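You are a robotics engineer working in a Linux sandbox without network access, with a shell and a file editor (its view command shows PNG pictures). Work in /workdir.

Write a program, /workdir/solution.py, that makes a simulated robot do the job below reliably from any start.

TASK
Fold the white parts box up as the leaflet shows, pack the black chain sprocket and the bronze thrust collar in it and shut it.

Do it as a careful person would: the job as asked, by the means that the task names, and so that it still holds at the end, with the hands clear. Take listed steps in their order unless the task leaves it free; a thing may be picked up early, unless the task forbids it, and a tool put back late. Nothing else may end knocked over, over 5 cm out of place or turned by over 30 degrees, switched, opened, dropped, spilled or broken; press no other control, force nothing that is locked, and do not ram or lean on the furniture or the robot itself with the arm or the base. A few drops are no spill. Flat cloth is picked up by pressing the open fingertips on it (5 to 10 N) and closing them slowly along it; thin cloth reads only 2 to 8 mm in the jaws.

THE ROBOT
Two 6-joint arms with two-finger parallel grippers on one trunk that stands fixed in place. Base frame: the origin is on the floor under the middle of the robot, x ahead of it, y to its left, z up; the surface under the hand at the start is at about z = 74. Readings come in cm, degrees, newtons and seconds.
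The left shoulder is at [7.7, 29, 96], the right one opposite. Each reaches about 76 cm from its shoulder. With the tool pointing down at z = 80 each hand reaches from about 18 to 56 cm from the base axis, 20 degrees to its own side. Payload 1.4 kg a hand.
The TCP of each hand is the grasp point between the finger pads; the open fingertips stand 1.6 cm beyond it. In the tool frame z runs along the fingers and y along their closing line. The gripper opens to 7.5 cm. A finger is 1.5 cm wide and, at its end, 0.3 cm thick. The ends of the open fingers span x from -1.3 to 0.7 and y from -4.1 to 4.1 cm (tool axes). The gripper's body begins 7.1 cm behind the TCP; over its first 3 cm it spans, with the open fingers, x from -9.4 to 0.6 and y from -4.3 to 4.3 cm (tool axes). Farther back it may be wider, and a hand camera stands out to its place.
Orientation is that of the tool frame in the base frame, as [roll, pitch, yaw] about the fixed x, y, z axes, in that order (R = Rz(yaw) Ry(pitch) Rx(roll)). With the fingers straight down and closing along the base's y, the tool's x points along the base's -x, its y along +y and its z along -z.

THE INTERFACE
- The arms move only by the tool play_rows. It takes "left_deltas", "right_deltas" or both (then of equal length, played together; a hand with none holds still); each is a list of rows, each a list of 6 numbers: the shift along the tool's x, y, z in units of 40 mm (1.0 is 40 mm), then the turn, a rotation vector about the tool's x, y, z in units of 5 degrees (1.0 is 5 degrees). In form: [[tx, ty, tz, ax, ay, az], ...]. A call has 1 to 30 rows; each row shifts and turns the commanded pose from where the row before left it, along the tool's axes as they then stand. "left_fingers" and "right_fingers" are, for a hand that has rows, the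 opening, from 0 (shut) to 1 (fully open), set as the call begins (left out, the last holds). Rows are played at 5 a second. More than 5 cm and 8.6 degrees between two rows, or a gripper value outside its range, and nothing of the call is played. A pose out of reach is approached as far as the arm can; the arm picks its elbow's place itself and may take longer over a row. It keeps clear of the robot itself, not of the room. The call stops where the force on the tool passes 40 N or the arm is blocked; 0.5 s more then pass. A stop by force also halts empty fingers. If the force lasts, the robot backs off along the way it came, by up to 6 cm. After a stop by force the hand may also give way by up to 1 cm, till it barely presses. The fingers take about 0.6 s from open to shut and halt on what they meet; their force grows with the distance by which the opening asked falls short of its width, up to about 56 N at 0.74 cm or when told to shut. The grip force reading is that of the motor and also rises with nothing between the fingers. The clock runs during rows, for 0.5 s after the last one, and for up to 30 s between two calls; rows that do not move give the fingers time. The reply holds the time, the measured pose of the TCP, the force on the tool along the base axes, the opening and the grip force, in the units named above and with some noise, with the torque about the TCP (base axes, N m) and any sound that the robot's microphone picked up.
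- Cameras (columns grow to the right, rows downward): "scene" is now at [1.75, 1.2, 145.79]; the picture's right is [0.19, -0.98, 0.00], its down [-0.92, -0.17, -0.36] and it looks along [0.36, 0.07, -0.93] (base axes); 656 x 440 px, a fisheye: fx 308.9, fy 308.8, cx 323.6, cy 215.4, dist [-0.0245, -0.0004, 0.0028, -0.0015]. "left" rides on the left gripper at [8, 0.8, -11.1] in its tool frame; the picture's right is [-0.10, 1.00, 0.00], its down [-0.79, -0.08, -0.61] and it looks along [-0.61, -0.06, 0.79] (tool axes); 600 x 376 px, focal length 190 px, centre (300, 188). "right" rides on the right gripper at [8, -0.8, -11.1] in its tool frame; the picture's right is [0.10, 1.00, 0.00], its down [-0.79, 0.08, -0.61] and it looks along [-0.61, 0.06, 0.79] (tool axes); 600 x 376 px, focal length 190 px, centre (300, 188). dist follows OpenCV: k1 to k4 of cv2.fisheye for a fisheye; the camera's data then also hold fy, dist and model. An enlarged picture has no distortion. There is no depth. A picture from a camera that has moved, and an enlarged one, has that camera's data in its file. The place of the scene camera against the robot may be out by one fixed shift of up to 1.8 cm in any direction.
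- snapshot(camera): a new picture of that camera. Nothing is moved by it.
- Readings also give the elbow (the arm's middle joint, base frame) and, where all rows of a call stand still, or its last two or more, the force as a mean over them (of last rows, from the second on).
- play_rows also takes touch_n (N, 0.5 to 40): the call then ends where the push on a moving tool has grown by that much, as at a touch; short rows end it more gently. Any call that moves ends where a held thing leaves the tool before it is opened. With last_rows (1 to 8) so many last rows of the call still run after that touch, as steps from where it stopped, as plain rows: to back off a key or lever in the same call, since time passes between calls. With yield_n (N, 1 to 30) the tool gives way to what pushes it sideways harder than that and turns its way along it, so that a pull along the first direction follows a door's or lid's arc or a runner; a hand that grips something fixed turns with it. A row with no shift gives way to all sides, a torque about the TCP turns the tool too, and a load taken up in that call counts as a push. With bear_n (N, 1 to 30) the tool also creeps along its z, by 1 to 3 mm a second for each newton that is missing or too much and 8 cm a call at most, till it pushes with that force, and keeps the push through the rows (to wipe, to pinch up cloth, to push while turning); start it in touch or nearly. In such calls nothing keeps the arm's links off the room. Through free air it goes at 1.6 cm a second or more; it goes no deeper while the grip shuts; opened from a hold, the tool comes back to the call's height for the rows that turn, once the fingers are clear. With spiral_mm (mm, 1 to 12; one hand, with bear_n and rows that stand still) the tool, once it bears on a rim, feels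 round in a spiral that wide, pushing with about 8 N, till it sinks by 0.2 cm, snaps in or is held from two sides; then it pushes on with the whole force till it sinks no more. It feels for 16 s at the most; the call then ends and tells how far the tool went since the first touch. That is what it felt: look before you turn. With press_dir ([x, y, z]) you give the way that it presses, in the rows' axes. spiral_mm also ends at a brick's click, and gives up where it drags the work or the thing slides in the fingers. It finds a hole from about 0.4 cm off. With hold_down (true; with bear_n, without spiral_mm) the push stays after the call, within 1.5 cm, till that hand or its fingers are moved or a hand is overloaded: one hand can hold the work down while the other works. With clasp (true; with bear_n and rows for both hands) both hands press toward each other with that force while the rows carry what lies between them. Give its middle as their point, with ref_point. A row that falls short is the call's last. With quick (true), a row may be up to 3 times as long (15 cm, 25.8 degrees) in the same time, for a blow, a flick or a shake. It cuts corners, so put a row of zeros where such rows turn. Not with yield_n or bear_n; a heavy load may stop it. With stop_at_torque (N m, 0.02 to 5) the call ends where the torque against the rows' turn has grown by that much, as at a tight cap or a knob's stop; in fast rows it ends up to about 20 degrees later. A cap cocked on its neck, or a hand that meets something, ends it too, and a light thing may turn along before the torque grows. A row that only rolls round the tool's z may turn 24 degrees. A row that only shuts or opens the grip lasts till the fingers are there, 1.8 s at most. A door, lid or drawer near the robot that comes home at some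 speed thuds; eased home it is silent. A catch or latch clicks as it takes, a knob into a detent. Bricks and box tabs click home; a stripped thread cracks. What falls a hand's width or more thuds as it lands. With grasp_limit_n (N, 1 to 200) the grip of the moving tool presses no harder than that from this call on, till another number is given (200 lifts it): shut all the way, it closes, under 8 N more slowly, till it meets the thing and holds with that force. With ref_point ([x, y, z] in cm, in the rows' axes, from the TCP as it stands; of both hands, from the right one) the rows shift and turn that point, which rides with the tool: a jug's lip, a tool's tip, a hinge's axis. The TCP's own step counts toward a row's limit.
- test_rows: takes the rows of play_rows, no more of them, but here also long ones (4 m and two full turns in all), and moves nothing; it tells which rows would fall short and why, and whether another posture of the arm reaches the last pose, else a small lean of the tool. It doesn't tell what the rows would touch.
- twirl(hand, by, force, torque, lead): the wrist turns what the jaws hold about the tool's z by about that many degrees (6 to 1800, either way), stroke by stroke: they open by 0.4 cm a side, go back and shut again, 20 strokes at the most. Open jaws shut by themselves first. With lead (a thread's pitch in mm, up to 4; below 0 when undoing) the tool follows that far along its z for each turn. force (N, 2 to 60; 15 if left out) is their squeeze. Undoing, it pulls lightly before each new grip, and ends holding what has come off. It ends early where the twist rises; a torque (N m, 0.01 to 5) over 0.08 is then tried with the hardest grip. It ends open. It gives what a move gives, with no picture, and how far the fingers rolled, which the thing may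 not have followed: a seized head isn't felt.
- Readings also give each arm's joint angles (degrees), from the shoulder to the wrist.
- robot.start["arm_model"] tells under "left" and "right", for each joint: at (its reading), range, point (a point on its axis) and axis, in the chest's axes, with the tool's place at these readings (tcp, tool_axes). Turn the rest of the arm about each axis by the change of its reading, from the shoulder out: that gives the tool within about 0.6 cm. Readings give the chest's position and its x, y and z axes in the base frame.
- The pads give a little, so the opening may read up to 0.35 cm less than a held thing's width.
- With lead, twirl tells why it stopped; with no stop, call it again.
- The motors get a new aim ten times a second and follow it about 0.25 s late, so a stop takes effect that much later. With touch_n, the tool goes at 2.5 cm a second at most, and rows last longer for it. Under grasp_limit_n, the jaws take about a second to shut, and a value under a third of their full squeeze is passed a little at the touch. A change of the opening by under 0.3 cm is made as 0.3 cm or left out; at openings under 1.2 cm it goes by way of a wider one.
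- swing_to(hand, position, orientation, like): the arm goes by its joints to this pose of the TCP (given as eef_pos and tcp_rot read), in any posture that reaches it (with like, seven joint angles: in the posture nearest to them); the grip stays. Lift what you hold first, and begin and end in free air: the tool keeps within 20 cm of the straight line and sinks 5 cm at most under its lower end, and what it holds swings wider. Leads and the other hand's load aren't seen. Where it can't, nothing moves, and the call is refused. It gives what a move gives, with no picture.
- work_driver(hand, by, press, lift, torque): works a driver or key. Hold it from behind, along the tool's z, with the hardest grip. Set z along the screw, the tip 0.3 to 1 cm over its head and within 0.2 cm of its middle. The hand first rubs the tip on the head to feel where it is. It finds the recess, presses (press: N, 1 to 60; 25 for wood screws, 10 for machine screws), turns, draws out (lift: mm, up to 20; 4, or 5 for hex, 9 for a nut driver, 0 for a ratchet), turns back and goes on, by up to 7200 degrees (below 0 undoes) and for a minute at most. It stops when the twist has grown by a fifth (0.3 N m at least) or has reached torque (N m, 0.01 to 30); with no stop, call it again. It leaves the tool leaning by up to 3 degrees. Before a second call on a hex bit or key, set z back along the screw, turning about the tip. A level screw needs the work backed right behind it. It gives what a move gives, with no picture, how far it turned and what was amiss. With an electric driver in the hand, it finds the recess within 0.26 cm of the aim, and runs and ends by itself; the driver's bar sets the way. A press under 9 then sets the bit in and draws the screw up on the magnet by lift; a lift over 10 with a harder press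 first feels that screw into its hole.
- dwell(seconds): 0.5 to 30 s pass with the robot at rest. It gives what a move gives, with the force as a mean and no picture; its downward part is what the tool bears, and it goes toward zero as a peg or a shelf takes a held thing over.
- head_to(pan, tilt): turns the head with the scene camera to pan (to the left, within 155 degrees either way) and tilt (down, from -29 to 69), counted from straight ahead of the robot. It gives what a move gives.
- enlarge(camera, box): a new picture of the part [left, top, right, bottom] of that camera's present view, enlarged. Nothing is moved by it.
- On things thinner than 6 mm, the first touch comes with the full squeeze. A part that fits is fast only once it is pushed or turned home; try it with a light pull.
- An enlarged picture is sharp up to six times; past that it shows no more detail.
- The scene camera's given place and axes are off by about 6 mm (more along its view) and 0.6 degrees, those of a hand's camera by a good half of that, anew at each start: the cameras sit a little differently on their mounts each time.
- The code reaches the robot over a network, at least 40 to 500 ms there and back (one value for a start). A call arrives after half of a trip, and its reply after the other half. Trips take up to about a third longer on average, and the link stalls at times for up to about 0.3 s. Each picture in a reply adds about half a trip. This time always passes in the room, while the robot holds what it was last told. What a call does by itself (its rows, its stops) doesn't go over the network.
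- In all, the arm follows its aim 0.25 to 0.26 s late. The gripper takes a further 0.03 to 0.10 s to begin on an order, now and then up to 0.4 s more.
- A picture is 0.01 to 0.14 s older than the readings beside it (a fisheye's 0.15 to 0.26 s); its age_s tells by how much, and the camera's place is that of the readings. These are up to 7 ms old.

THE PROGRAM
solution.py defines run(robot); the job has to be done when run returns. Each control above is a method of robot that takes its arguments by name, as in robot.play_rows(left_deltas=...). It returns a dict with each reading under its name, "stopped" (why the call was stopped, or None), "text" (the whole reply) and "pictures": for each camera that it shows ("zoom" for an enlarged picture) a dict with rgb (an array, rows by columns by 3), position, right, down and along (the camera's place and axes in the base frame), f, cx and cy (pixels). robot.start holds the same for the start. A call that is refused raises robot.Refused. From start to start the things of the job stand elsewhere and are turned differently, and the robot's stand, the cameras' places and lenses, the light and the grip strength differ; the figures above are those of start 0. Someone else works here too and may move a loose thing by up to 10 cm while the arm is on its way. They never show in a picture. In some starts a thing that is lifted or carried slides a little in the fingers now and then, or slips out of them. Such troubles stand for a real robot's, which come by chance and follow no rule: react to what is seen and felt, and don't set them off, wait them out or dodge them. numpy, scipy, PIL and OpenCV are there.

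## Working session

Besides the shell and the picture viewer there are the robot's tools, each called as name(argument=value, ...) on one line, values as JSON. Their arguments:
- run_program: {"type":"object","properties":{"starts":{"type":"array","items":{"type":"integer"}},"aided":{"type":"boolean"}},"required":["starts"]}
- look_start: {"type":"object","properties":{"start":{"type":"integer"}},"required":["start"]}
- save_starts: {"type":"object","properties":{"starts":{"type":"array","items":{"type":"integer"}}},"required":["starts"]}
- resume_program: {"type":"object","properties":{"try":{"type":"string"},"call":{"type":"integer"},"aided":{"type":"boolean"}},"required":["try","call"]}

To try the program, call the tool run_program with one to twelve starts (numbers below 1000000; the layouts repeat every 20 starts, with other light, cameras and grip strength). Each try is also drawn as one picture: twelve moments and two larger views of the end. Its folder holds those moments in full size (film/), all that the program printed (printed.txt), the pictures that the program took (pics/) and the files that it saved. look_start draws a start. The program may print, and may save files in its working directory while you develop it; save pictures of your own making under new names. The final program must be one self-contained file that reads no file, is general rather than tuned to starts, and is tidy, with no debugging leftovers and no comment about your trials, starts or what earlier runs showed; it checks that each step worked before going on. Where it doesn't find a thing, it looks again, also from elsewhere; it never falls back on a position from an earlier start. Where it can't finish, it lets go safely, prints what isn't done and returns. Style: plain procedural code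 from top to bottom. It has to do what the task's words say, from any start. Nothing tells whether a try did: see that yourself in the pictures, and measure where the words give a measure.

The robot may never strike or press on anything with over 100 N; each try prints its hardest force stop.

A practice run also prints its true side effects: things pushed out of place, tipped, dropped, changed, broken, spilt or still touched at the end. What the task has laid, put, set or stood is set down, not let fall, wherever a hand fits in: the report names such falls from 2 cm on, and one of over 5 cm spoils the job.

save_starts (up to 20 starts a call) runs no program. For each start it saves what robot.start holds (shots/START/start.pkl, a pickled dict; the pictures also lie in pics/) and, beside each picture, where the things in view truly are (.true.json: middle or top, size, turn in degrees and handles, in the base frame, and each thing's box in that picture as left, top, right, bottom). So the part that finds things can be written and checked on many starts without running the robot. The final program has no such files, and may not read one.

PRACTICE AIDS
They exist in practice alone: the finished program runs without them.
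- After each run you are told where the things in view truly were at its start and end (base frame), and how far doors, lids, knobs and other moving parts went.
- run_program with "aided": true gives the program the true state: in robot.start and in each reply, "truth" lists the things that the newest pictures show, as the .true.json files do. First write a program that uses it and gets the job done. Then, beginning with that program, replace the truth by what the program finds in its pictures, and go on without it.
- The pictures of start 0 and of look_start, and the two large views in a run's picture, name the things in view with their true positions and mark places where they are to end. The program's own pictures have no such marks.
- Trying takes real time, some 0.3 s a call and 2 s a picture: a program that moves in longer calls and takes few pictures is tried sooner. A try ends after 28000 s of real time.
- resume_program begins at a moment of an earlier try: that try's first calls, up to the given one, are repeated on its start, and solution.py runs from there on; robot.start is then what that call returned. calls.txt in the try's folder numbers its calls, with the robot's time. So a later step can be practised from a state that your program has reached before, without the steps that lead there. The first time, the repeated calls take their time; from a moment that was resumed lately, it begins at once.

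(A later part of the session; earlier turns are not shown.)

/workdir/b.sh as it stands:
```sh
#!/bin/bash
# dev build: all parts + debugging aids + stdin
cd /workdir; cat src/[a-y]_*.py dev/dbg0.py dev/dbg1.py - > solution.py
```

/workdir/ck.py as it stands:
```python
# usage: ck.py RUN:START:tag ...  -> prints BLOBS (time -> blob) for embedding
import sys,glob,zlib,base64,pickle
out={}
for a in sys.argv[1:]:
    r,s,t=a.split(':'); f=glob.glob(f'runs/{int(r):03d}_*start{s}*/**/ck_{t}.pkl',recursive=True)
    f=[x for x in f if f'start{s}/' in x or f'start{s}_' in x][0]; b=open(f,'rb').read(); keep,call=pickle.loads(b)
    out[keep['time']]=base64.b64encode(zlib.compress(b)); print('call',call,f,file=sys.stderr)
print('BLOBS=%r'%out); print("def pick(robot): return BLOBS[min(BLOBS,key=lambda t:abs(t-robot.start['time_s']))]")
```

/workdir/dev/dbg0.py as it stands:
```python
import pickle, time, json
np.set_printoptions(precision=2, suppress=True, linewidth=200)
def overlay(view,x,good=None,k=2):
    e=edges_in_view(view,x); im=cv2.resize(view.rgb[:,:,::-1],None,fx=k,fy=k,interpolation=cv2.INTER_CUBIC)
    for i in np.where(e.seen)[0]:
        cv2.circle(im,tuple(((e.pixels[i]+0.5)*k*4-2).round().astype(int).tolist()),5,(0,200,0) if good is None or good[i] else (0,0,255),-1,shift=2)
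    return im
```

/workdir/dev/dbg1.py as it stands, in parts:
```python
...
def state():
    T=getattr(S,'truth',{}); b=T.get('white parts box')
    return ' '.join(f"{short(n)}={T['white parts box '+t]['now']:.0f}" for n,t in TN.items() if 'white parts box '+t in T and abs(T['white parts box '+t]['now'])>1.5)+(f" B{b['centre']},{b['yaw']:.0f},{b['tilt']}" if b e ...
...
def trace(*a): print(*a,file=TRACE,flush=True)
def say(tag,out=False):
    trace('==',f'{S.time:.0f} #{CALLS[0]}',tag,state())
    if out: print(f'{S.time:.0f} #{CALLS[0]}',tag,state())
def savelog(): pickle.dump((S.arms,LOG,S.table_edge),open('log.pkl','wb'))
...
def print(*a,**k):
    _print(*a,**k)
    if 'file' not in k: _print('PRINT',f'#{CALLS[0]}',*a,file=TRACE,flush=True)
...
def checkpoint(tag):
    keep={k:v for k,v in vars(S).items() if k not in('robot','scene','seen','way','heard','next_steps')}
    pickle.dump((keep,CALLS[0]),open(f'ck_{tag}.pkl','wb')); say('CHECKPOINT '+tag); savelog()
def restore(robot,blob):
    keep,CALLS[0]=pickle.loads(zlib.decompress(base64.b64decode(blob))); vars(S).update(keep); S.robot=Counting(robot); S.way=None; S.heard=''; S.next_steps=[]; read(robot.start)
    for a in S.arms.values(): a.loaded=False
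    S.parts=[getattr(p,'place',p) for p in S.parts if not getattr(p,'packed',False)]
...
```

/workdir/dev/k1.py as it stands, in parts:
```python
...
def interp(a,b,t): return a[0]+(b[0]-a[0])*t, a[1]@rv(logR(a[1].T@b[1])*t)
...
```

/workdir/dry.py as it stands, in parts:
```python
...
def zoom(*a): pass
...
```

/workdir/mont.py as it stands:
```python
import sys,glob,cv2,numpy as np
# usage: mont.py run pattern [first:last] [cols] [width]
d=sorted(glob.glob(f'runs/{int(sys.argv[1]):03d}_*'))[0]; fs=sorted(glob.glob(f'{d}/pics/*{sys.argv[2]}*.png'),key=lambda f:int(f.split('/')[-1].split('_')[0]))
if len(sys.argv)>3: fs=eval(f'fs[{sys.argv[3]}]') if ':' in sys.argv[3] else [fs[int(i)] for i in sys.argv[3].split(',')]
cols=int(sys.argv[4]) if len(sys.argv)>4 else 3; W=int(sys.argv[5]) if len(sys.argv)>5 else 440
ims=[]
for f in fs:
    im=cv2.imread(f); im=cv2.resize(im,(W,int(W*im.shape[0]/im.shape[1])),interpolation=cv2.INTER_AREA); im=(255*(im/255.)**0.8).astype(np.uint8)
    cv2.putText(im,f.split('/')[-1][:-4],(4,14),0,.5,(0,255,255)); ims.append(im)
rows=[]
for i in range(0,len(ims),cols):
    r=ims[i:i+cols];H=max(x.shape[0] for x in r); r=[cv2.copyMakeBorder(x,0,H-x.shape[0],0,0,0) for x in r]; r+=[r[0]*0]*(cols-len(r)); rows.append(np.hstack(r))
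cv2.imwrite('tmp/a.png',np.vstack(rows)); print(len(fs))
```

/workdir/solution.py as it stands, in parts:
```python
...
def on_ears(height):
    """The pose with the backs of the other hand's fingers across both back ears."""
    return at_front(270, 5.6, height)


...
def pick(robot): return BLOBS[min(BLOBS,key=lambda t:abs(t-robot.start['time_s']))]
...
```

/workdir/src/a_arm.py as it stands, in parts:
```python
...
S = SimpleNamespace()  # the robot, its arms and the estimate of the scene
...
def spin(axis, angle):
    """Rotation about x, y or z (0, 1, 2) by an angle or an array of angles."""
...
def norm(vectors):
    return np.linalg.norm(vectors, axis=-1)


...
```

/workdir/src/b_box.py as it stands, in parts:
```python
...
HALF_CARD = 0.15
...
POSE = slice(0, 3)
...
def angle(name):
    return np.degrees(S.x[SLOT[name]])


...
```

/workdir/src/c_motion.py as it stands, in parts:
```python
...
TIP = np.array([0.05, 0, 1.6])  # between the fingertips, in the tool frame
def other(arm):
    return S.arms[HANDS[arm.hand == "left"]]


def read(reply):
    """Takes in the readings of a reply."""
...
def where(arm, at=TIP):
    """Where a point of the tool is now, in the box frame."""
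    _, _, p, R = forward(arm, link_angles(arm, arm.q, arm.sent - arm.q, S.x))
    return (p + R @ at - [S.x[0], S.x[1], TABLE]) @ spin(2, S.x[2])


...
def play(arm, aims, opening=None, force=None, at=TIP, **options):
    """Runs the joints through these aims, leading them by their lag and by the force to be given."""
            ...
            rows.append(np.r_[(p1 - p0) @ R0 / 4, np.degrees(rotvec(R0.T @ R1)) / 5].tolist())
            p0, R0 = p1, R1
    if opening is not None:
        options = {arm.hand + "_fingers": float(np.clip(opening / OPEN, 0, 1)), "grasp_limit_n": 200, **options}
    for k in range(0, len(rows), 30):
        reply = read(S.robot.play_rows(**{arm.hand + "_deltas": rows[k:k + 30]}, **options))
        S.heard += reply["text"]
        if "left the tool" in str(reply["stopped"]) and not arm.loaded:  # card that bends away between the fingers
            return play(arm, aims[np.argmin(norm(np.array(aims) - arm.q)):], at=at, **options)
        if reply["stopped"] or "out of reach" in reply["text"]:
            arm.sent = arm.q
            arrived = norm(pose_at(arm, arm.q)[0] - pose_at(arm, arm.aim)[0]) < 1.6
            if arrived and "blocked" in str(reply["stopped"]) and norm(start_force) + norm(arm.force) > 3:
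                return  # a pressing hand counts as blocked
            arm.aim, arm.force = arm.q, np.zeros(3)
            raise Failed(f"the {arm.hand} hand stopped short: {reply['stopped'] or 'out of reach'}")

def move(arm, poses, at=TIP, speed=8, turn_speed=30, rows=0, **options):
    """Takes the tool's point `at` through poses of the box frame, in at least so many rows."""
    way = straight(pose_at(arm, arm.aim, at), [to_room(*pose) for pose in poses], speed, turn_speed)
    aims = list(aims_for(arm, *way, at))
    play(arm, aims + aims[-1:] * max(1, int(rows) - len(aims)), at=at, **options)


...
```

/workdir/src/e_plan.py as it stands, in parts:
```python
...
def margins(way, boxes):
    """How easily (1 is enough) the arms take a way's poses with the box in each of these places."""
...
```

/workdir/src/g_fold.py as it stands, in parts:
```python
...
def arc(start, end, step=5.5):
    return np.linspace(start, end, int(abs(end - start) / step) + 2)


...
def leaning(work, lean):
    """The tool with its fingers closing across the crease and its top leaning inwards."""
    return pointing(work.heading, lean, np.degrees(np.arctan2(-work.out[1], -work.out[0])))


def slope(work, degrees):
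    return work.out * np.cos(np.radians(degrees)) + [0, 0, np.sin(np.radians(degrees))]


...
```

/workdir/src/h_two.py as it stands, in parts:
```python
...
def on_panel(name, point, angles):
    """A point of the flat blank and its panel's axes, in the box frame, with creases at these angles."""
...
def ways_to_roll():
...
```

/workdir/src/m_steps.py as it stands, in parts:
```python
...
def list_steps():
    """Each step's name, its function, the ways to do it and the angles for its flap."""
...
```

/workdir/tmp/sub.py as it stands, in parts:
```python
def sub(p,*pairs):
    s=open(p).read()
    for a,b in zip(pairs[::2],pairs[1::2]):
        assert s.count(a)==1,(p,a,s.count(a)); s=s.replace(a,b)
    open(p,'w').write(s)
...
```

```bash
cd /workdir; cut -c1-200 runs/054_start14/trace.txt | tail -n +7; python3 mont.py 54 zoom : 2 600
```

```text
#256 roll_front:13 r [ 1.2 -7.4  7. ] d [-0.4 -0.4 -0.1] F [-4. -4.  2.] op 4.98 g 0  front=90 top=9 inner=32 s-=90 e--=90 e-+=88 s+=84 e+-=90 e++=86 B[36.1, 0.5, 74.1],-10,0
#257 roll_front:13 r [ 1.2 -6.4  5.7] d [-0.3 -0.5  0.1] F [-3. -5.  5.] op 5.58 g 0  front=90 top=20 inner=47 s-=90 e--=90 e-+=88 s+=84 e+-=91 e++=86 B[36.1, 0.5, 74.1],-10,0
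#258 roll_front:13 r [ 1.2 -6.3  4.3] d [-0.3 -0.3  0.1] F [-4. -4.  5.] op 5.98 g 0  front=90 top=43 inner=50 s-=90 e--=90 e-+=88 s+=84 e+-=93 e++=86 B[36.1, 0.5, 74.1],-10,0
#259 roll_front:13 r [ 1.2 -6.5  3.4] d [-0.3  0.3  0.3] F [-4. -2.  4.] op 5.71 g 1  front=90 top=56 inner=52 s-=90 e--=90 e-+=88 s+=85 e+-=95 e++=86 B[36.1, 0.5, 74.1],-10,0
#260 roll_front:13 r [ 1.2 -6.7  2.9] d [-0.3  0.6  0.2] F [-3. -2.  5.] op 5.22 g 1  front=90 top=52 inner=70 s-=90 e--=90 e-+=88 s+=85 e+-=93 e++=86 B[36.1, 0.5, 74.1],-10,0
#261 roll_front:13 r [ 1.2 -6.9  2.7] d [-0.3  0.6  0.1] F [-4. -2.  4.] op 4.67 g 1  front=88 top=52 inner=81 s-=90 e--=90 e-+=88 s+=85 e+-=90 e++=86 B[36.1, 0.5, 74.1],-10,0
#262 roll_front:13 r [ 1.2 -6.9  2.4] d [-0.2  0.9  0.1] F [-3. -2.  4.] op 3.83 g 0  front=88 top=50 inner=90 s-=90 e--=90 e-+=88 s+=85 e+-=89 e++=86 B[36.1, 0.5, 74.1],-10,0
#263 roll_front:13 r [ 1.2 -6.3  2.5] d [-0.2 -0.  -0.2] F [-3. -2.  4.] op 2.75 g 8  front=89 top=48 inner=104 s-=90 e--=90 e-+=88 s+=86 e+-=89 e++=86 B[36.1, 0.5, 74.1],-10,0
#264 roll_front:13 r [ 1.2 -6.8  1.9] d [-0.2  0.   0.1] F [-4. -3.  7.] op 1.91 g 7  front=89 top=52 inner=112 s-=90 e--=90 e-+=88 s+=87 e+-=90 e++=85 B[36.1, 0.5, 74.1],-10,0
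  >> stopped in row 2 (right hand): the held thing left the tool; the commanded pose is now the measured one
#266 play:22 r [ 1.2 -7.3  1.6] d [-0.2  0.3  0.3] F [-2. -1.  2.] op 1.63 g 2  front=90 top=50 inner=119 s-=89 e--=90 e-+=87 s+=88 e+-=90 e++=84 B[36.0, 0.4, 74.1],-10,0
#266 roll_front:15 r [ 1.2 -7.3  1.6] d [-0.2  0.3  0.3] F [-2. -1.  2.] op 1.63 g 2  front=90 top=50 inner=119 s-=89 e--=90 e-+=87 s+=88 e+-=90 e++=84 B[36.0, 0.4, 74.1],-10,0
#267 roll_front:16 r [-5.8 -7.3  1.6] d [ 2.7  1.1 -0. ] F [ 6.  4. -2.] op 1.44 g 6  front=90 top=56 inner=121 s-=89 e--=90 e-+=86 s+=88 e+-=90 e++=91 B[34.2, 2.1, 74.2],-22,0
#268 roll_front:17 r [-5.8 -7.3  1.4] d [3.3 0.6 0.3] F [-0. -2.  4.] op 0.94 g 34  front=90 top=59 inner=121 s-=89 e--=90 e-+=86 s+=88 e+-=90 e++=89 B[34.2, 1.5, 74.4],-18,2
== 558 #268 CHECKPOINT pinched front=90 top=59 inner=121 s-=89 e--=90 e-+=86 s+=88 e+-=90 e++=89 B[34.2, 1.5, 74.4],-18,2
#269 roll_front:18 r [-5.8 -7.3  1.4] d [3.3 0.6 0.3] F [ 0. -2.  3.] op 0.93 g 34  front=90 top=59 inner=121 s-=89 e--=90 e-+=86 s+=88 e+-=90 e++=89 B[34.1, 1.5, 74.4],-18,2
#270 roll_front:20 r [-5.8 -7.3  1.2] d [3.2 0.5 0.6] F [-1. -3.  6.] op 0.90 g 32  front=90 top=59 inner=120 s-=89 e--=90 e-+=86 s+=88 e+-=90 e++=90 B[34.1, 1.4, 74.6],-17,4
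#271 roll_front:20 r [-5.8 -7.3  1.2] d [3.2 0.5 0.7] F [-1. -3.  6.] op 0.89 g 32  front=90 top=59 inner=120 s-=89 e--=90 e-+=86 s+=88 e+-=90 e++=90 B[34.1, 1.4, 74.7],-17,4
#272 roll_front:20 r [-5.8 -7.3  1.2] d [3.2 0.4 0.8] F [-1. -4.  9.] op 0.89 g 32  front=90 top=59 inner=120 back=2 s-=89 e--=90 e-+=86 s+=88 e+-=90 e++=90 B[34.0, 1.4, 74.9],-17,6
#275 roll_front:20 r [-5.8 -7.3  1.2] d [3.4 0.3 1.2] F [-1. -6. 11.] op 0.89 g 33  front=90 top=59 inner=120 back=3 s-=89 e--=90 e-+=88 s+=88 e+-=90 e++=86 B[34.0, 1.3, 75.3],-15,9
#276 roll_front:20 r [-5.8 -7.3  1.2] d [3.2 0.1 1.6] F [-2. -5. 12.] op 0.89 g 31  front=90 top=59 inner=120 back=4 s-=89 e--=90 e-+=88 s+=88 e+-=90 e++=86 B[33.5, 1.2, 75.8],-14,13
#277 roll_front:20 r [-5.8 -7.3  1.2] d [3.5 0.1 1.9] F [-1. -4. 15.] op 0.89 g 32  front=90 top=59 inner=120 back=5 lid=2 s-=89 e--=90 e-+=89 s+=88 e+-=90 e++=86 B[33.6, 1.2, 76.3],-14,17
#279 roll_front:20 r [-5.8 -7.3  1.2] d [3.7 0.  2.2] F [-0. -4. 16.] op 0.89 g 32  front=90 top=59 inner=120 back=6 lid=2 s-=89 e--=90 e-+=91 s+=88 w+=2 e+-=90 e++=86 B[33.7, 1.1, 76.7],-13,20
#280 roll_front:23 r [-5.8 -7.3  1.4] d [0.3 0.1 0.1] F [ 6.  3. -0.] op 0.85 g 30  front=90 top=60 inner=120 s-=89 e--=90 e-+=86 s+=88 e+-=90 e++=83 B[30.6, 1.5, 74.2],-14,0
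#281 roll_front:24 r [-5.8 -7.3  1.4] d [-0.   0.4 -0.2] F [ 3.  4. -1.] op 2.97 g 0  front=89 top=49 inner=108 s-=87 e--=90 e-+=86 s+=87 e+-=90 e++=83 B[30.5, 0.9, 74.1],-14,0
#282 roll_front:25 r [-5.8 -7.3  8.5] d [ 0.2 -0.2 -0.3] F [ 4.  3. -2.] op 2.98 g 1  front=89 top=47 inner=107 back=16 lid=6 s-=87 e--=90 e-+=86 s+=87 w+=5 e+-=90 e++=85 B[30.1, -0.5, 78.3],-15,22
#283 roll_front:26 l [0.  5.6 5.6] d [-0.2 -0.5  0.3] F [ 2. -1.  1.] op 5.24 g 0  front=88 top=45 inner=104 back=16 lid=4 s-=87 e--=89 e-+=86 s+=87 w+=4 e+-=89 e++=83 B[30.1, -0.6, 77.7],-14,20
#284 roll_front:27 l [0.  5.6 9.5] d [-0.3 -0.6 -0. ] F [-0. -1. -2.] op 5.24 g 0  front=88 top=45 inner=102 back=6 lid=4 s-=87 e--=89 e-+=86 s+=87 e+-=89 e++=81 B[30.4, -0.5, 77.9],-13,14
== 578 #284 end front=88 top=45 inner=102 back=6 lid=4 s-=87 e--=89 e-+=86 s+=87 e+-=89 e++=81 B[30.4, -0.5, 77.9],-13,14
PRINT #284 578 #284 end front=88 top=45 inner=102 back=6 lid=4 s-=87 e--=89 e-+=86 s+=87 e+-=89 e++=81 B[30.4, -0.5, 77.9],-13,14
2
```

View /workdir/tmp/a.png

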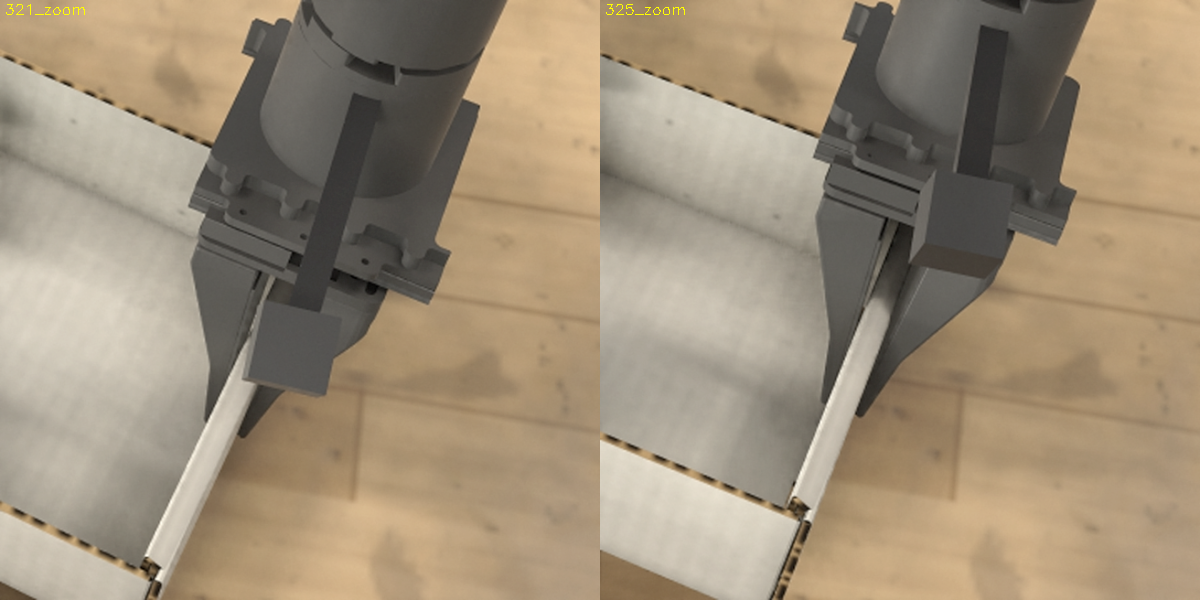

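```bash
cd /workdir && python3 - <<'E'
import sys; sys.path.insert(0,'tmp')
from sub import *
sub('src/c_motion.py','''            return play(arm, aims[np.argmin(''','''            if norm(other(arm).force):
                play(other(arm), [other(arm).aim] * 2)
            return play(arm, aims[np.argmin(''')
E
cat > tmp/run_r4.py <<'E'
PATH=((45,3.3,-40,5,0),(70,3.3,-40,5.6,1.5),(95,3.3,-35,6,3),(115,3.4,-28,5.8,4),(130,3.4,-20,5.2,5),(140,3.4,-14,4.6,5),(150,3.4,-8,3.6,5))
TILT=24; PLATE=np.array([-8,0,-7.1])
def behind(way, front, roll, radius=3.3, lean=-40, opening=0):
    lead = np.interp(roll, [0, 18, 45, 100], [0, 9, 9, 0])
    edge = on_panel("inner", [5.6 * way.side, -19.2, -HALF_CARD],
                    {"front": front, "top": roll / 2 - lead, "inner": roll / 2 + lead})[0]
    downward = -slope(way, max(front + roll, 103 + lean))
    depth = min(np.interp(front + roll, [60, 110], [2, 5.36 - radius]), (edge[2] - 0.4) / max(-downward[2], 0.01))
    return edge + depth * downward + slope(way, lean) * (opening / 2 + 0.25 * (front + roll < 140)), leaning(way, lean) @ spin(1,np.radians(np.interp(roll,[45,140],[0,TILT])))
def astride(way, height):
    return np.array([5.6 * way.side, -7.33, height]), leaning(way, 0) @ spin(1,np.radians(TILT))
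def on_top(way,height):
    p,R=astride(way,0); p=p+R@(PLATE-TIP); p[2]=height; return p,R
def roll_front(ways):
    way = ways[np.argmax([margins(w,S.x[None,POSE])[0] for w in ways])]
    arm, holder = way.arm, other(way.arm)
    front, roll = angle("front"), angle("top") + angle("inner")
    point, R = behind(way, front, roll)
    move(arm, [(point + [0, -4, 5], R)], opening=0, rows=6)
    move(arm, [(point + [0, -2.5, 0.3], R), (point, R)], speed=6)
    states = [(x, roll + (x - front) / 5) for x in arc(front, 70, 12)]
    move(arm, [behind(way, *state) for state in states], speed=5)
    for opening in (2.5, 5):
        move(arm, [behind(way, *states[-1], opening=opening)], opening=opening)
    S.heard=''
    for *state,press in PATH:
        move(arm, [behind(way, 90, *state)], opening=state[3], speed=3, force=[0, 0, -press], grasp_limit_n=15, rows=3)
    move(arm, [astride(way, 2.6)], opening=0, rows=8, force=[0, 0, -3], grasp_limit_n=15); checkpoint('pinched')
    for h,f in ((6.5,5),(6.2,10),(6,15),(5.9,20),(5.9,25),(5.9,30),(5.9,5),(5.9,30),(5.9,5),(5.9,30)):
        move(arm, [on_top(way, h)], at=PLATE, force=[0,0,-f], speed=1, rows=4); trace('tip',where(arm))
        if 'click' in S.heard: break
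    zoom((0,-7,5),70)
    move(arm, [on_top(way, 6)], at=PLATE, force=[0,0,0], rows=3)
    move(arm, [on_top(way, 6)], at=PLATE, opening=3, rows=3)
    if 'click' in S.heard:
        move(arm, [astride(way, 8.5)])
        move(holder, [on_ears(5.6)], force=[0,0,0], rows=2)
        move(holder, [on_ears(9.5)])
def run(robot):
    def body():
        restore(robot,pick(robot)); steps=list_steps(); S.next_steps=[s[2] for s in steps[8:] if s[2]]
        roll_front(ways_to_roll())
    try: body()
    except Failed as e: print('FAILED',e)
    say('end',True); savelog()
E
(python3 ck.py 50:14:held; cat tmp/run_r4.py) | ./b.sh
```

```text
call 250 runs/050_start14/ck_held.pkl
```

resume_program(try="050_start14", call=250, aided=true)

```text
start 14: the program ran to its end; ended at 529 s after 2 calls; force stops 0; side effects: order box right back ear is still touched; order box left back ear is still touched; picture: runs/055_start14/film.png
truly, at the start (base frame, cm): white parts box middle [32.9, 12.2, 74.1], turned -37.0 degrees; black chain sprocket middle [24.3, -14.6, 74.8], turned -173.0 degrees; white parts box inside top [33.0, 12.3, 74.3], turned -37.0 degrees; bronze thrust collar middle [48.2, -5.2, 74.8], turned 149.0 degrees; white parts box back wall middle [39.1, 20.5, 74.1], turned to -0.0 degrees (shut 90.0, open 0.0); white parts box left back ear middle [30.8, 26.7, 74.1], turned to 0.0 degrees (shut 90.0, open 0.0); white parts box lid middle [45.1, 28.4, 74.1], turned to 0.0 degrees (shut 90.0, open 0.0); white parts box right back ear middle [47.3, 14.1, 74.1], turned to 0.0 degrees (shut 90.0, open 0.0); white parts box left side middle [24.5, 18.5, 74.1], turned to -0.0 degrees (shut 90.0, open 0.0); white parts box left lid wing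 middle [37.9, 34.3, 74.1], turned to 0.0 degrees (shut 90.0, open 0.0); white parts box right front ear middle [34.9, -2.3, 74.1], turned to -0.0 degrees (shut 90.0, open 0.0); white parts box right side middle [41.2, 5.9, 74.1], turned to -0.0 degrees (shut 90.0, open 0.0); white parts box right lid wing middle [52.7, 23.0, 74.1], turned to 0.0 degrees (shut 90.0, open 0.0); white parts box inner wall middle [22.8, -1.0, 74.1], turned to -0.0 degrees (shut 90.0, open 0.0); white parts box wall top middle [24.7, 1.4, 74.1], turned to -0.0 degrees (shut 90.0, open 0.0); white parts box front wall middle [26.6, 3.9, 74.1], turned to -0.0 degrees (shut 90.0, open 0.0)
truly, at the end (base frame, cm): white parts box middle [36.1, 0.5, 74.1], turned -10.0 degrees; black chain sprocket middle [30.2, -32.1, 74.8], turned 137.0 degrees; white parts box inside top [36.1, 0.7, 74.3], turned -10.0 degrees; bronze thrust collar middle [51.1, -24.2, 74.8], turned 122.0 degrees; white parts box left back ear middle [32.7, 8.7, 76.9], turned to 86.4 degrees (shut 90.0, open 0.0); white parts box right back ear middle [42.3, 7.1, 77.2], turned to 84.4 degrees (shut 90.0, open 0.0); white parts box back wall middle [37.9, 10.8, 74.1], turned to 0.0 degrees (shut 90.0, open 0.0); white parts box inner wall middle [33.3, -15.7, 75.1], turned to 18.9 degrees (shut 90.0, open 0.0); white parts box left side middle [28.5, 1.8, 76.9], turned to 89.4 degrees (shut 90.0, open 0.0); white parts box right side middle [43.9, -0.9, 76.9], turned to 84.6 degrees (shut 90.0, open 0.0); white parts box wall top middle [33.8, -12.8, 74.2], turned to 0.3 degrees (shut 90.0, open 0.0); white parts box front wall middle [34.3, -9.8, 74.2], turned to 0.0 degrees (shut 90.0, open 0.0); white parts box left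 front ear middle [30.1, -6.1, 76.9], turned to 85.4 degrees (shut 90.0, open 0.0); white parts box right front ear middle [39.7, -7.8, 77.2], turned to 85.9 degrees (shut 90.0, open 0.0); white parts box lid middle [39.6, 20.5, 74.1], turned to -0.0 degrees (shut 90.0, open 0.0); white parts box left lid wing middle [30.5, 22.4, 74.2], turned to 0.1 degrees (shut 90.0, open 0.0)
truly, parts that move: white parts box back wall turns from 90 (shut) to 0 (open) degrees: -0 at the start, -0 to -0 on the way, 0 at the end; white parts box left back ear turns from 90 (shut) to 0 (open) degrees: 0 at the start, 0 to 86.4 on the way, 86.4 at the end; white parts box lid turns from 90 (shut) to 0 (open) degrees: 0 at the start, 0 to 0 on the way, -0 at the end; white parts box right back ear turns from 90 (shut) to 0 (open) degrees: 0 at the start, 0 to 84.4 on the way, 84.4 at the end; white parts box left side turns from 90 (shut) to 0 (open) degrees: -0 at the start, -0 to 89.4 on the way, 89.4 at the end; white parts box left lid wing turns from 90 (shut) to 0 (open) degrees: 0 at the start, 0 to 0.1 on the way, 0.1 at the end; white parts box right front ear turns from 90 (shut) to 0 (open) degrees: -0 at the start, -0 to 85.9 on the way, 85.9 at the end; white parts box right side turns from 90 (shut) to 0 (open) degrees: -0 at the start, -0 to 84.6 on the way, 84.6 at the end
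FAILED the right hand stopped short: out of reach
529 #252 end inner=19 s-=89 e--=85 e-+=86 s+=85 e+-=86 e++=84 B[36.1, 0.5, 74.1],-10,0
```

```bash
cd /workdir; cut -c1-200 runs/055_start14/trace.txt | tail -n +3; python3 mont.py 55 zoom : 2 600
```

```text
  >> right hand out of reach, approached as far as the arm can: row 2 (row 2: the arm would meet the robot's body; short by 1.0 cm and 0.0 degrees)
SHORT ROW
#252 roll_front:6 r [ -6.2 -22.    4.2] d [0. 0. 0.] F [ 1. -2.  2.] op 0.00 g 36 STOP inner=19 s-=89 e--=85 e-+=86 s+=85 e+-=86 e++=84 B[36.1, 0.5, 74.1],-10,0
PRINT #252 FAILED the right hand stopped short: out of reach
== 529 #252 end inner=19 s-=89 e--=85 e-+=86 s+=85 e+-=86 e++=84 B[36.1, 0.5, 74.1],-10,0
PRINT #252 529 #252 end inner=19 s-=89 e--=85 e-+=86 s+=85 e+-=86 e++=84 B[36.1, 0.5, 74.1],-10,0Traceback (most recent call last):
  File "/workdir/mont.py", line 13, in <module>
    cv2.imwrite('tmp/a.png',np.vstack(rows)); print(len(fs))
                            ~~~~~~~~~^^^^^^
    return _nx.concatenate(arrs, 0, dtype=dtype, casting=casting)
           ~~~~~~~~~~~~~~~^^^^^^^^^^^^^^^^^^^^^^^^^^^^^^^^^^^^^^^
ValueError: need at least one array to concatenate
```

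```bash
cd /workdir && sed -i 's/on_panel("inner", \[5.6 \* way.side,/on_panel("inner", [np.interp(front,[0,70],[-1.2,5.6]) * way.side,/' tmp/run_r4.py && (python3 ck.py 50:14:held; cat tmp/run_r4.py) | ./b.sh
```

```text
call 250 runs/050_start14/ck_held.pkl
```

resume_program(try="050_start14", call=250, aided=true)

```text
start 14: the program ran to its end; ended at 568 s after 27 calls; force stops 0; side effects: order box inner is still touched; order box roll is still touched; order box right back ear is still touched; order box left back ear is still touched; picture: runs/056_start14/film.png
truly, at the start (base frame, cm): white parts box middle [32.9, 12.2, 74.1], turned -37.0 degrees; black chain sprocket middle [24.3, -14.6, 74.8], turned -173.0 degrees; white parts box inside top [33.0, 12.3, 74.3], turned -37.0 degrees; bronze thrust collar middle [48.2, -5.2, 74.8], turned 149.0 degrees; white parts box back wall middle [39.1, 20.5, 74.1], turned to -0.0 degrees (shut 90.0, open 0.0); white parts box left back ear middle [30.8, 26.7, 74.1], turned to 0.0 degrees (shut 90.0, open 0.0); white parts box lid middle [45.1, 28.4, 74.1], turned to 0.0 degrees (shut 90.0, open 0.0); white parts box right back ear middle [47.3, 14.1, 74.1], turned to 0.0 degrees (shut 90.0, open 0.0); white parts box left side middle [24.5, 18.5, 74.1], turned to -0.0 degrees (shut 90.0, open 0.0); white parts box left lid wing middle [37.9, 34.3, 74.1], turned to 0.0 degrees (shut 90.0, open 0.0); white parts box right front ear middle [34.9, -2.3, 74.1], turned to -0.0 degrees (shut 90.0, open 0.0); white parts box right side middle [41.2, 5.9, 74.1], turned to -0.0 degrees (shut 90.0, open 0.0); white parts box right lid wing middle [52.7, 23.0, 74.1], turned to 0.0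 degrees (shut 90.0, open 0.0); white parts box inner wall middle [22.8, -1.0, 74.1], turned to -0.0 degrees (shut 90.0, open 0.0); white parts box wall top middle [24.7, 1.4, 74.1], turned to -0.0 degrees (shut 90.0, open 0.0); white parts box front wall middle [26.6, 3.9, 74.1], turned to -0.0 degrees (shut 90.0, open 0.0)
truly, at the end (base frame, cm): white parts box middle [36.0, 0.7, 74.1], turned -11.0 degrees; black chain sprocket middle [30.2, -32.1, 74.8], turned 137.0 degrees; white parts box inside top [36.0, 0.8, 74.3], turned -11.0 degrees; bronze thrust collar middle [51.1, -24.2, 74.8], turned 122.0 degrees; white parts box left front ear middle [30.0, -5.6, 76.9], turned to 89.9 degrees (shut 90.0, open 0.0); white parts box front wall middle [34.5, -6.8, 76.9], turned to 90.4 degrees (shut 90.0, open 0.0); white parts box inner wall middle [34.8, -5.6, 77.4], turned to 107.8 degrees (shut 90.0, open 0.0); white parts box wall top middle [34.6, -6.5, 79.8], turned to 57.9 degrees (shut 90.0, open 0.0); white parts box left back ear middle [32.7, 8.7, 76.9], turned to 91.7 degrees (shut 90.0, open 0.0); white parts box right back ear middle [42.1, 7.1, 77.0], turned to 86.8 degrees (shut 90.0, open 0.0); white parts box back wall middle [37.9, 10.9, 74.2], turned to 0.1 degrees (shut 90.0, open 0.0); white parts box left side middle [28.5, 2.1, 76.9], turned to 90.7 degrees (shut 90.0, open 0.0); white parts box right front ear middle [39.3, -7.4, 77.0], turned to 89.9 degrees (shut 90.0, open 0.0); white parts box right side middle [43.6, -0.8, 76.9], turned to 87.9 degrees (shut 90.0, open 0.0); white parts box lid middle [39.8, 20.6, 74.2], turned to -0.1 degrees (shut 90.0, open 0.0); white parts box left lid wing middle [30.7, 22.7, 74.2], turned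 to 0.1 degrees (shut 90.0, open 0.0)
truly, parts that move: white parts box back wall turns from 90 (shut) to 0 (open) degrees: -0 at the start, -0 to 1.9 on the way, 0.1 at the end; white parts box left back ear turns from 90 (shut) to 0 (open) degrees: 0 at the start, 0 to 91.7 on the way, 91.7 at the end; white parts box lid turns from 90 (shut) to 0 (open) degrees: 0 at the start, -0.1 to 0 on the way, -0.1 at the end; white parts box right back ear turns from 90 (shut) to 0 (open) degrees: 0 at the start, 0 to 87.2 on the way, 86.8 at the end; white parts box left side turns from 90 (shut) to 0 (open) degrees: -0 at the start, -0 to 90.8 on the way, 90.7 at the end; white parts box left lid wing turns from 90 (shut) to 0 (open) degrees: 0 at the start, 0 to 0.1 on the way, 0.1 at the end; white parts box right front ear turns from 90 (shut) to 0 (open) degrees: -0 at the start, -0 to 95.6 on the way, 89.9 at the end; white parts box right side turns from 90 (shut) to 0 (open) degrees: -0 at the start, -0 to 88 on the way, 87.9 at the end
568 #277 end front=90 top=58 inner=108 s-=91 e--=90 e-+=92 s+=88 e+-=90 e++=87 B[36.0, 0.7, 74.1],-11,0
```

```bash
cd /workdir; cut -c1-200 runs/056_start14/trace.txt | tail -n +3; python3 mont.py 56 zoom : 2 600
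```

```text
#252 roll_front:6 r [  1.2 -18.4   0.2] d [-0.3 -0.3 -0.1] F [ 1. -2.  2.] op 0.00 g 37  inner=18 s-=89 e--=85 e-+=86 s+=84 e+-=86 e++=84 B[36.1, 0.5, 74.1],-10,0
#253 roll_front:8 r [-5.6 -9.3  9.1] d [-0.2 -0.2 -0. ] F [ 4.  0. -1.] op 0.00 g 37  front=65 top=8 inner=31 back=2 s-=90 e--=88 e-+=90 s+=84 e+-=86 e++=87 B[36.0, 0.5, 74.4],-10,2
#254 roll_front:10 r [ -5.6 -10.2   8.3] d [-0.2 -0.3 -0.1] F [-0. -1.  2.] op 2.49 g 0  front=67 top=6 inner=28 s-=90 e--=88 e-+=90 s+=84 e+-=86 e++=87 B[36.0, 0.5, 74.4],-10,2
#255 roll_front:10 r [ -5.6 -11.2   7.5] d [-0.4 -0.1 -0.1] F [ 0. -1.  2.] op 4.99 g 0  front=68 top=6 inner=28 s-=90 e--=88 e-+=90 s+=84 e+-=86 e++=87 B[36.0, 0.5, 74.3],-10,1
#256 roll_front:13 r [-5.6 -7.4  7. ] d [-0.5 -0.5 -0.2] F [-3. -6.  3.] op 4.98 g 0  front=90 top=9 inner=32 s-=90 e--=90 e-+=90 s+=84 e+-=90 e++=87 B[36.0, 0.6, 74.3],-10,1
#257 roll_front:13 r [-5.6 -6.4  5.7] d [-0.6 -0.7 -0.2] F [-3. -5.  3.] op 5.56 g 0  front=90 top=28 inner=41 s-=90 e--=90 e-+=91 s+=85 e+-=92 e++=87 B[36.0, 0.7, 74.1],-11,0
#258 roll_front:13 r [-5.6 -6.3  4.3] d [-0.5 -0.2  0.1] F [-4. -3.  5.] op 5.98 g 1  front=90 top=54 inner=41 s-=90 e--=91 e-+=91 s+=85 e+-=95 e++=87 B[36.0, 0.7, 74.1],-11,0
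#259 roll_front:13 r [-5.6 -6.5  3.4] d [-0.2  0.5  0.5] F [-5. -3.  5.] op 5.70 g 2  front=90 top=57 inner=50 s-=90 e--=90 e-+=91 s+=85 e+-=96 e++=87 B[36.0, 0.7, 74.1],-11,0
#260 roll_front:13 r [-5.6 -6.8  3. ] d [-0.1  0.5  0.1] F [-4. -2.  5.] op 5.13 g 1  front=90 top=53 inner=75 s-=90 e--=90 e-+=91 s+=85 e+-=92 e++=87 B[36.0, 0.7, 74.1],-11,0
#261 roll_front:13 r [-5.6 -7.   2.9] d [-0.   0.7 -0.1] F [-5. -2.  5.] op 4.58 g 1  front=88 top=52 inner=84 s-=90 e--=90 e-+=91 s+=85 e+-=89 e++=87 B[36.0, 0.7, 74.1],-11,0
#262 roll_front:13 r [-5.6 -7.   2.7] d [ 0.1  1.  -0. ] F [-4. -2.  5.] op 3.78 g 1  front=88 top=51 inner=90 s-=90 e--=90 e-+=91 s+=86 e+-=89 e++=87 B[36.0, 0.7, 74.1],-11,0
#263 roll_front:14 r [-5.6 -7.3  2.6] d [-0.   0.8 -0. ] F [-5. -4.  3.] op 1.95 g 8  front=89 top=51 inner=112 s-=90 e--=90 e-+=91 s+=87 e+-=90 e++=87 B[36.0, 0.7, 74.1],-11,0
== 550 #263 CHECKPOINT pinched front=89 top=51 inner=112 s-=90 e--=90 e-+=91 s+=87 e+-=90 e++=87 B[36.0, 0.7, 74.1],-11,0
#264 roll_front:16 r [ 5.3 -7.3  6.5] d [-0.1  0.5  0.8] F [0. 0. 9.] op 1.03 g 11  front=90 top=55 inner=122 s-=91 e--=90 e-+=91 s+=88 e+-=90 e++=87 B[36.0, 0.7, 74.1],-11,0
tip [-5.62 -6.94  2.43]
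#265 roll_front:16 r [ 5.3 -7.3  6.2] d [-0.1  0.6  0.9] F [ 4.  3. 17.] op 1.00 g 9  front=90 top=57 inner=120 s-=91 e--=90 e-+=91 s+=88 e+-=90 e++=86 B[36.0, 0.7, 74.1],-11,0
tip [-5.66 -6.88  2.26]
#266 roll_front:16 r [ 5.3 -7.3  6. ] d [-0.1  0.5  1. ] F [ 2.  0. 23.] op 0.87 g 24  front=90 top=59 inner=120 s-=91 e--=90 e-+=91 s+=88 e+-=90 e++=86 B[36.0, 0.7, 74.1],-11,0
tip [-5.68 -6.99  2.17]
#267 roll_front:16 r [ 5.3 -7.3  5.9] d [-0.2  0.4  0.8] F [ 0. -1. 29.] op 0.87 g 25  front=90 top=60 inner=120 s-=91 e--=90 e-+=91 s+=88 e+-=90 e++=86 B[36.0, 0.7, 74.1],-11,0
tip [-5.76 -7.15  1.96]
#268 roll_front:16 r [ 5.3 -7.3  5.9] d [-0.4  0.3  0.5] F [ 3.  2. 30.] op 0.87 g 25  front=90 top=60 inner=120 s-=91 e--=90 e-+=91 s+=88 e+-=90 e++=86 B[36.0, 0.7, 74.1],-11,0
tip [-5.99 -7.21  1.69]
#269 roll_front:16 r [ 5.3 -7.3  5.9] d [-0.4  0.3  0.4] F [ 5.  4. 34.] op 0.87 g 25  front=90 top=60 inner=119 s-=91 e--=90 e-+=91 s+=88 e+-=90 e++=86 B[36.0, 0.7, 74.1],-11,0
tip [-5.96 -7.24  1.62]
#270 roll_front:16 r [ 5.3 -7.3  5.9] d [-0.1  0.5  1.2] F [-2. -0. 16.] op 0.87 g 25  front=90 top=60 inner=119 s-=91 e--=90 e-+=91 s+=88 e+-=90 e++=86 B[36.0, 0.7, 74.1],-11,0
tip [-5.58 -6.96  2.28]
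#271 roll_front:16 r [ 5.3 -7.3  5.9] d [-0.5  0.5  0.4] F [ 3.  1. 34.] op 0.87 g 25  front=90 top=61 inner=119 s-=91 e--=90 e-+=91 s+=88 e+-=90 e++=86 B[36.0, 0.7, 74.1],-11,0
tip [-6.1  -7.14  1.61]
#272 roll_front:16 r [ 5.3 -7.3  5.9] d [-0.   0.5  1.2] F [ 1.  1. 15.] op 0.87 g 25  front=90 top=61 inner=119 s-=91 e--=90 e-+=91 s+=88 e+-=90 e++=86 B[36.0, 0.7, 74.1],-11,0
tip [-5.55 -6.95  2.26]
#273 roll_front:16 r [ 5.3 -7.3  5.9] d [-0.4  0.3  0.4] F [ 3.  1. 34.] op 0.87 g 26  front=90 top=61 inner=119 s-=91 e--=90 e-+=91 s+=88 e+-=90 e++=86 B[36.0, 0.7, 74.1],-11,0
tip [-5.98 -7.23  1.58]
#276 roll_front:19 r [ 5.3 -7.3  6. ] d [-0.1  0.4  1.3] F [0. 1. 6.] op 0.87 g 25  front=90 top=61 inner=119 s-=91 e--=90 e-+=92 s+=88 e+-=90 e++=87 B[36.0, 0.7, 74.1],-11,0
#277 roll_front:20 r [ 5.3 -7.3  6. ] d [0.  0.3 1.4] F [-1.  0.  2.] op 2.97 g 0  front=90 top=58 inner=108 s-=91 e--=90 e-+=92 s+=88 e+-=90 e++=87 B[36.0, 0.7, 74.1],-11,0
== 568 #277 end front=90 top=58 inner=108 s-=91 e--=90 e-+=92 s+=88 e+-=90 e++=87 B[36.0, 0.7, 74.1],-11,0
PRINT #277 568 #277 end front=90 top=58 inner=108 s-=91 e--=90 e-+=92 s+=88 e+-=90 e++=87 B[36.0, 0.7, 74.1],-11,0
1
```

```bash
cd /workdir && python3 - <<'E'
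s=open('tmp/run_r4.py').read()
a=s.index("    front, roll = angle"); b=s.index("    zoom((0,-7,5),70)")
s=s[:a]+'''    S.heard=''
    move(arm, [astride(way, 2.4)], opening=1.6, rows=3, force=[0,0,-3])
    for f,op in ((8,1.6),(14,1.6),(14,1.25),(14,0),(14,1.5),(22,1.5),(22,0),(22,1.5),(30,1.5),(30,0),(30,1.5)):
        move(arm, [on_top(way, 6)], at=PLATE, force=[0,0,-f], speed=1, rows=5, opening=op, grasp_limit_n=20); trace('tip',f,op,where(arm))
        if 'click' in S.heard: break
'''+s[b:]
s=s.replace('[-8,0,-7.1]','[-8,0,-6]')
open('tmp/run_r5.py','w').write(s)
E
(python3 ck.py 56:14:pinched; cat tmp/run_r5.py) | ./b.sh
```

```text
call 263 runs/056_start14/ck_pinched.pkl
```

resume_program(try="056_start14", call=263, aided=true)

```text
start 14: the program ran to its end; ended at 579 s after 20 calls; force stops 0; side effects: none; picture: runs/057_start14/film.png
truly, at the start (base frame, cm): white parts box middle [32.9, 12.2, 74.1], turned -37.0 degrees; black chain sprocket middle [24.3, -14.6, 74.8], turned -173.0 degrees; white parts box inside top [33.0, 12.3, 74.3], turned -37.0 degrees; bronze thrust collar middle [48.2, -5.2, 74.8], turned 149.0 degrees; white parts box back wall middle [39.1, 20.5, 74.1], turned to -0.0 degrees (shut 90.0, open 0.0); white parts box left back ear middle [30.8, 26.7, 74.1], turned to 0.0 degrees (shut 90.0, open 0.0); white parts box lid middle [45.1, 28.4, 74.1], turned to 0.0 degrees (shut 90.0, open 0.0); white parts box right back ear middle [47.3, 14.1, 74.1], turned to 0.0 degrees (shut 90.0, open 0.0); white parts box left side middle [24.5, 18.5, 74.1], turned to -0.0 degrees (shut 90.0, open 0.0); white parts box left lid wing middle [37.9, 34.3, 74.1], turned to 0.0 degrees (shut 90.0, open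 0.0); white parts box right front ear middle [34.9, -2.3, 74.1], turned to -0.0 degrees (shut 90.0, open 0.0); white parts box right side middle [41.2, 5.9, 74.1], turned to -0.0 degrees (shut 90.0, open 0.0); white parts box right lid wing middle [52.7, 23.0, 74.1], turned to 0.0 degrees (shut 90.0, open 0.0); white parts box inner wall middle [22.8, -1.0, 74.1], turned to -0.0 degrees (shut 90.0, open 0.0); white parts box wall top middle [24.7, 1.4, 74.1], turned to -0.0 degrees (shut 90.0, open 0.0); white parts box front wall middle [26.6, 3.9, 74.1], turned to -0.0 degrees (shut 90.0, open 0.0)
truly, at the end (base frame, cm): white parts box middle [36.0, 0.7, 74.1], turned -11.0 degrees; black chain sprocket middle [30.2, -32.1, 74.8], turned 137.0 degrees; white parts box inside top [36.0, 0.9, 74.3], turned -11.0 degrees; bronze thrust collar middle [51.1, -24.2, 74.8], turned 122.0 degrees; white parts box wall top middle [34.6, -6.5, 79.7], turned to 80.5 degrees (shut 90.0, open 0.0); white parts box left front ear middle [30.0, -5.6, 76.9], turned to 89.6 degrees (shut 90.0, open 0.0); white parts box inner wall middle [34.6, -6.2, 77.0], turned to 98.6 degrees (shut 90.0, open 0.0); white parts box front wall middle [34.5, -6.9, 76.9], turned to 89.6 degrees (shut 90.0, open 0.0); white parts box left back ear middle [32.8, 8.9, 76.9], turned to 86.2 degrees (shut 90.0, open 0.0); white parts box right back ear middle [42.1, 7.2, 77.0], turned to 85.6 degrees (shut 90.0, open 0.0); white parts box left side middle [28.5, 2.1, 76.9], turned to 90.8 degrees (shut 90.0, open 0.0); white parts box right front ear middle [39.3, -7.4, 77.0], turned to 89.6 degrees (shut 90.0, open 0.0); white parts box back wall middle [37.9, 10.9, 74.1], turned to 0.0 degrees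 (shut 90.0, open 0.0); white parts box right side middle [43.5, -0.8, 76.9], turned to 88.7 degrees (shut 90.0, open 0.0); white parts box lid middle [39.8, 20.6, 74.1], turned to -0.0 degrees (shut 90.0, open 0.0); white parts box left lid wing middle [30.7, 22.7, 74.2], turned to 0.1 degrees (shut 90.0, open 0.0)
truly, parts that move: white parts box back wall turns from 90 (shut) to 0 (open) degrees: -0 at the start, -0 to 1.9 on the way, 0 at the end; white parts box left back ear turns from 90 (shut) to 0 (open) degrees: 0 at the start, 0 to 92.3 on the way, 86.2 at the end; white parts box lid turns from 90 (shut) to 0 (open) degrees: 0 at the start, -0.1 to 0 on the way, -0 at the end; white parts box right back ear turns from 90 (shut) to 0 (open) degrees: 0 at the start, 0 to 87.4 on the way, 85.6 at the end; white parts box left side turns from 90 (shut) to 0 (open) degrees: -0 at the start, -0 to 91.2 on the way, 90.8 at the end; white parts box left lid wing turns from 90 (shut) to 0 (open) degrees: 0 at the start, 0 to 0.1 on the way, 0.1 at the end; white parts box right front ear turns from 90 (shut) to 0 (open) degrees: -0 at the start, -0 to 95.6 on the way, 89.6 at the end; white parts box right side turns from 90 (shut) to 0 (open) degrees: -0 at the start, -0 to 88.9 on the way, 88.7 at the end
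579 #283 end front=90 top=80 inner=99 s-=91 e--=90 e-+=86 s+=89 e+-=90 e++=86 B[36.0, 0.7, 74.1],-11,0
```

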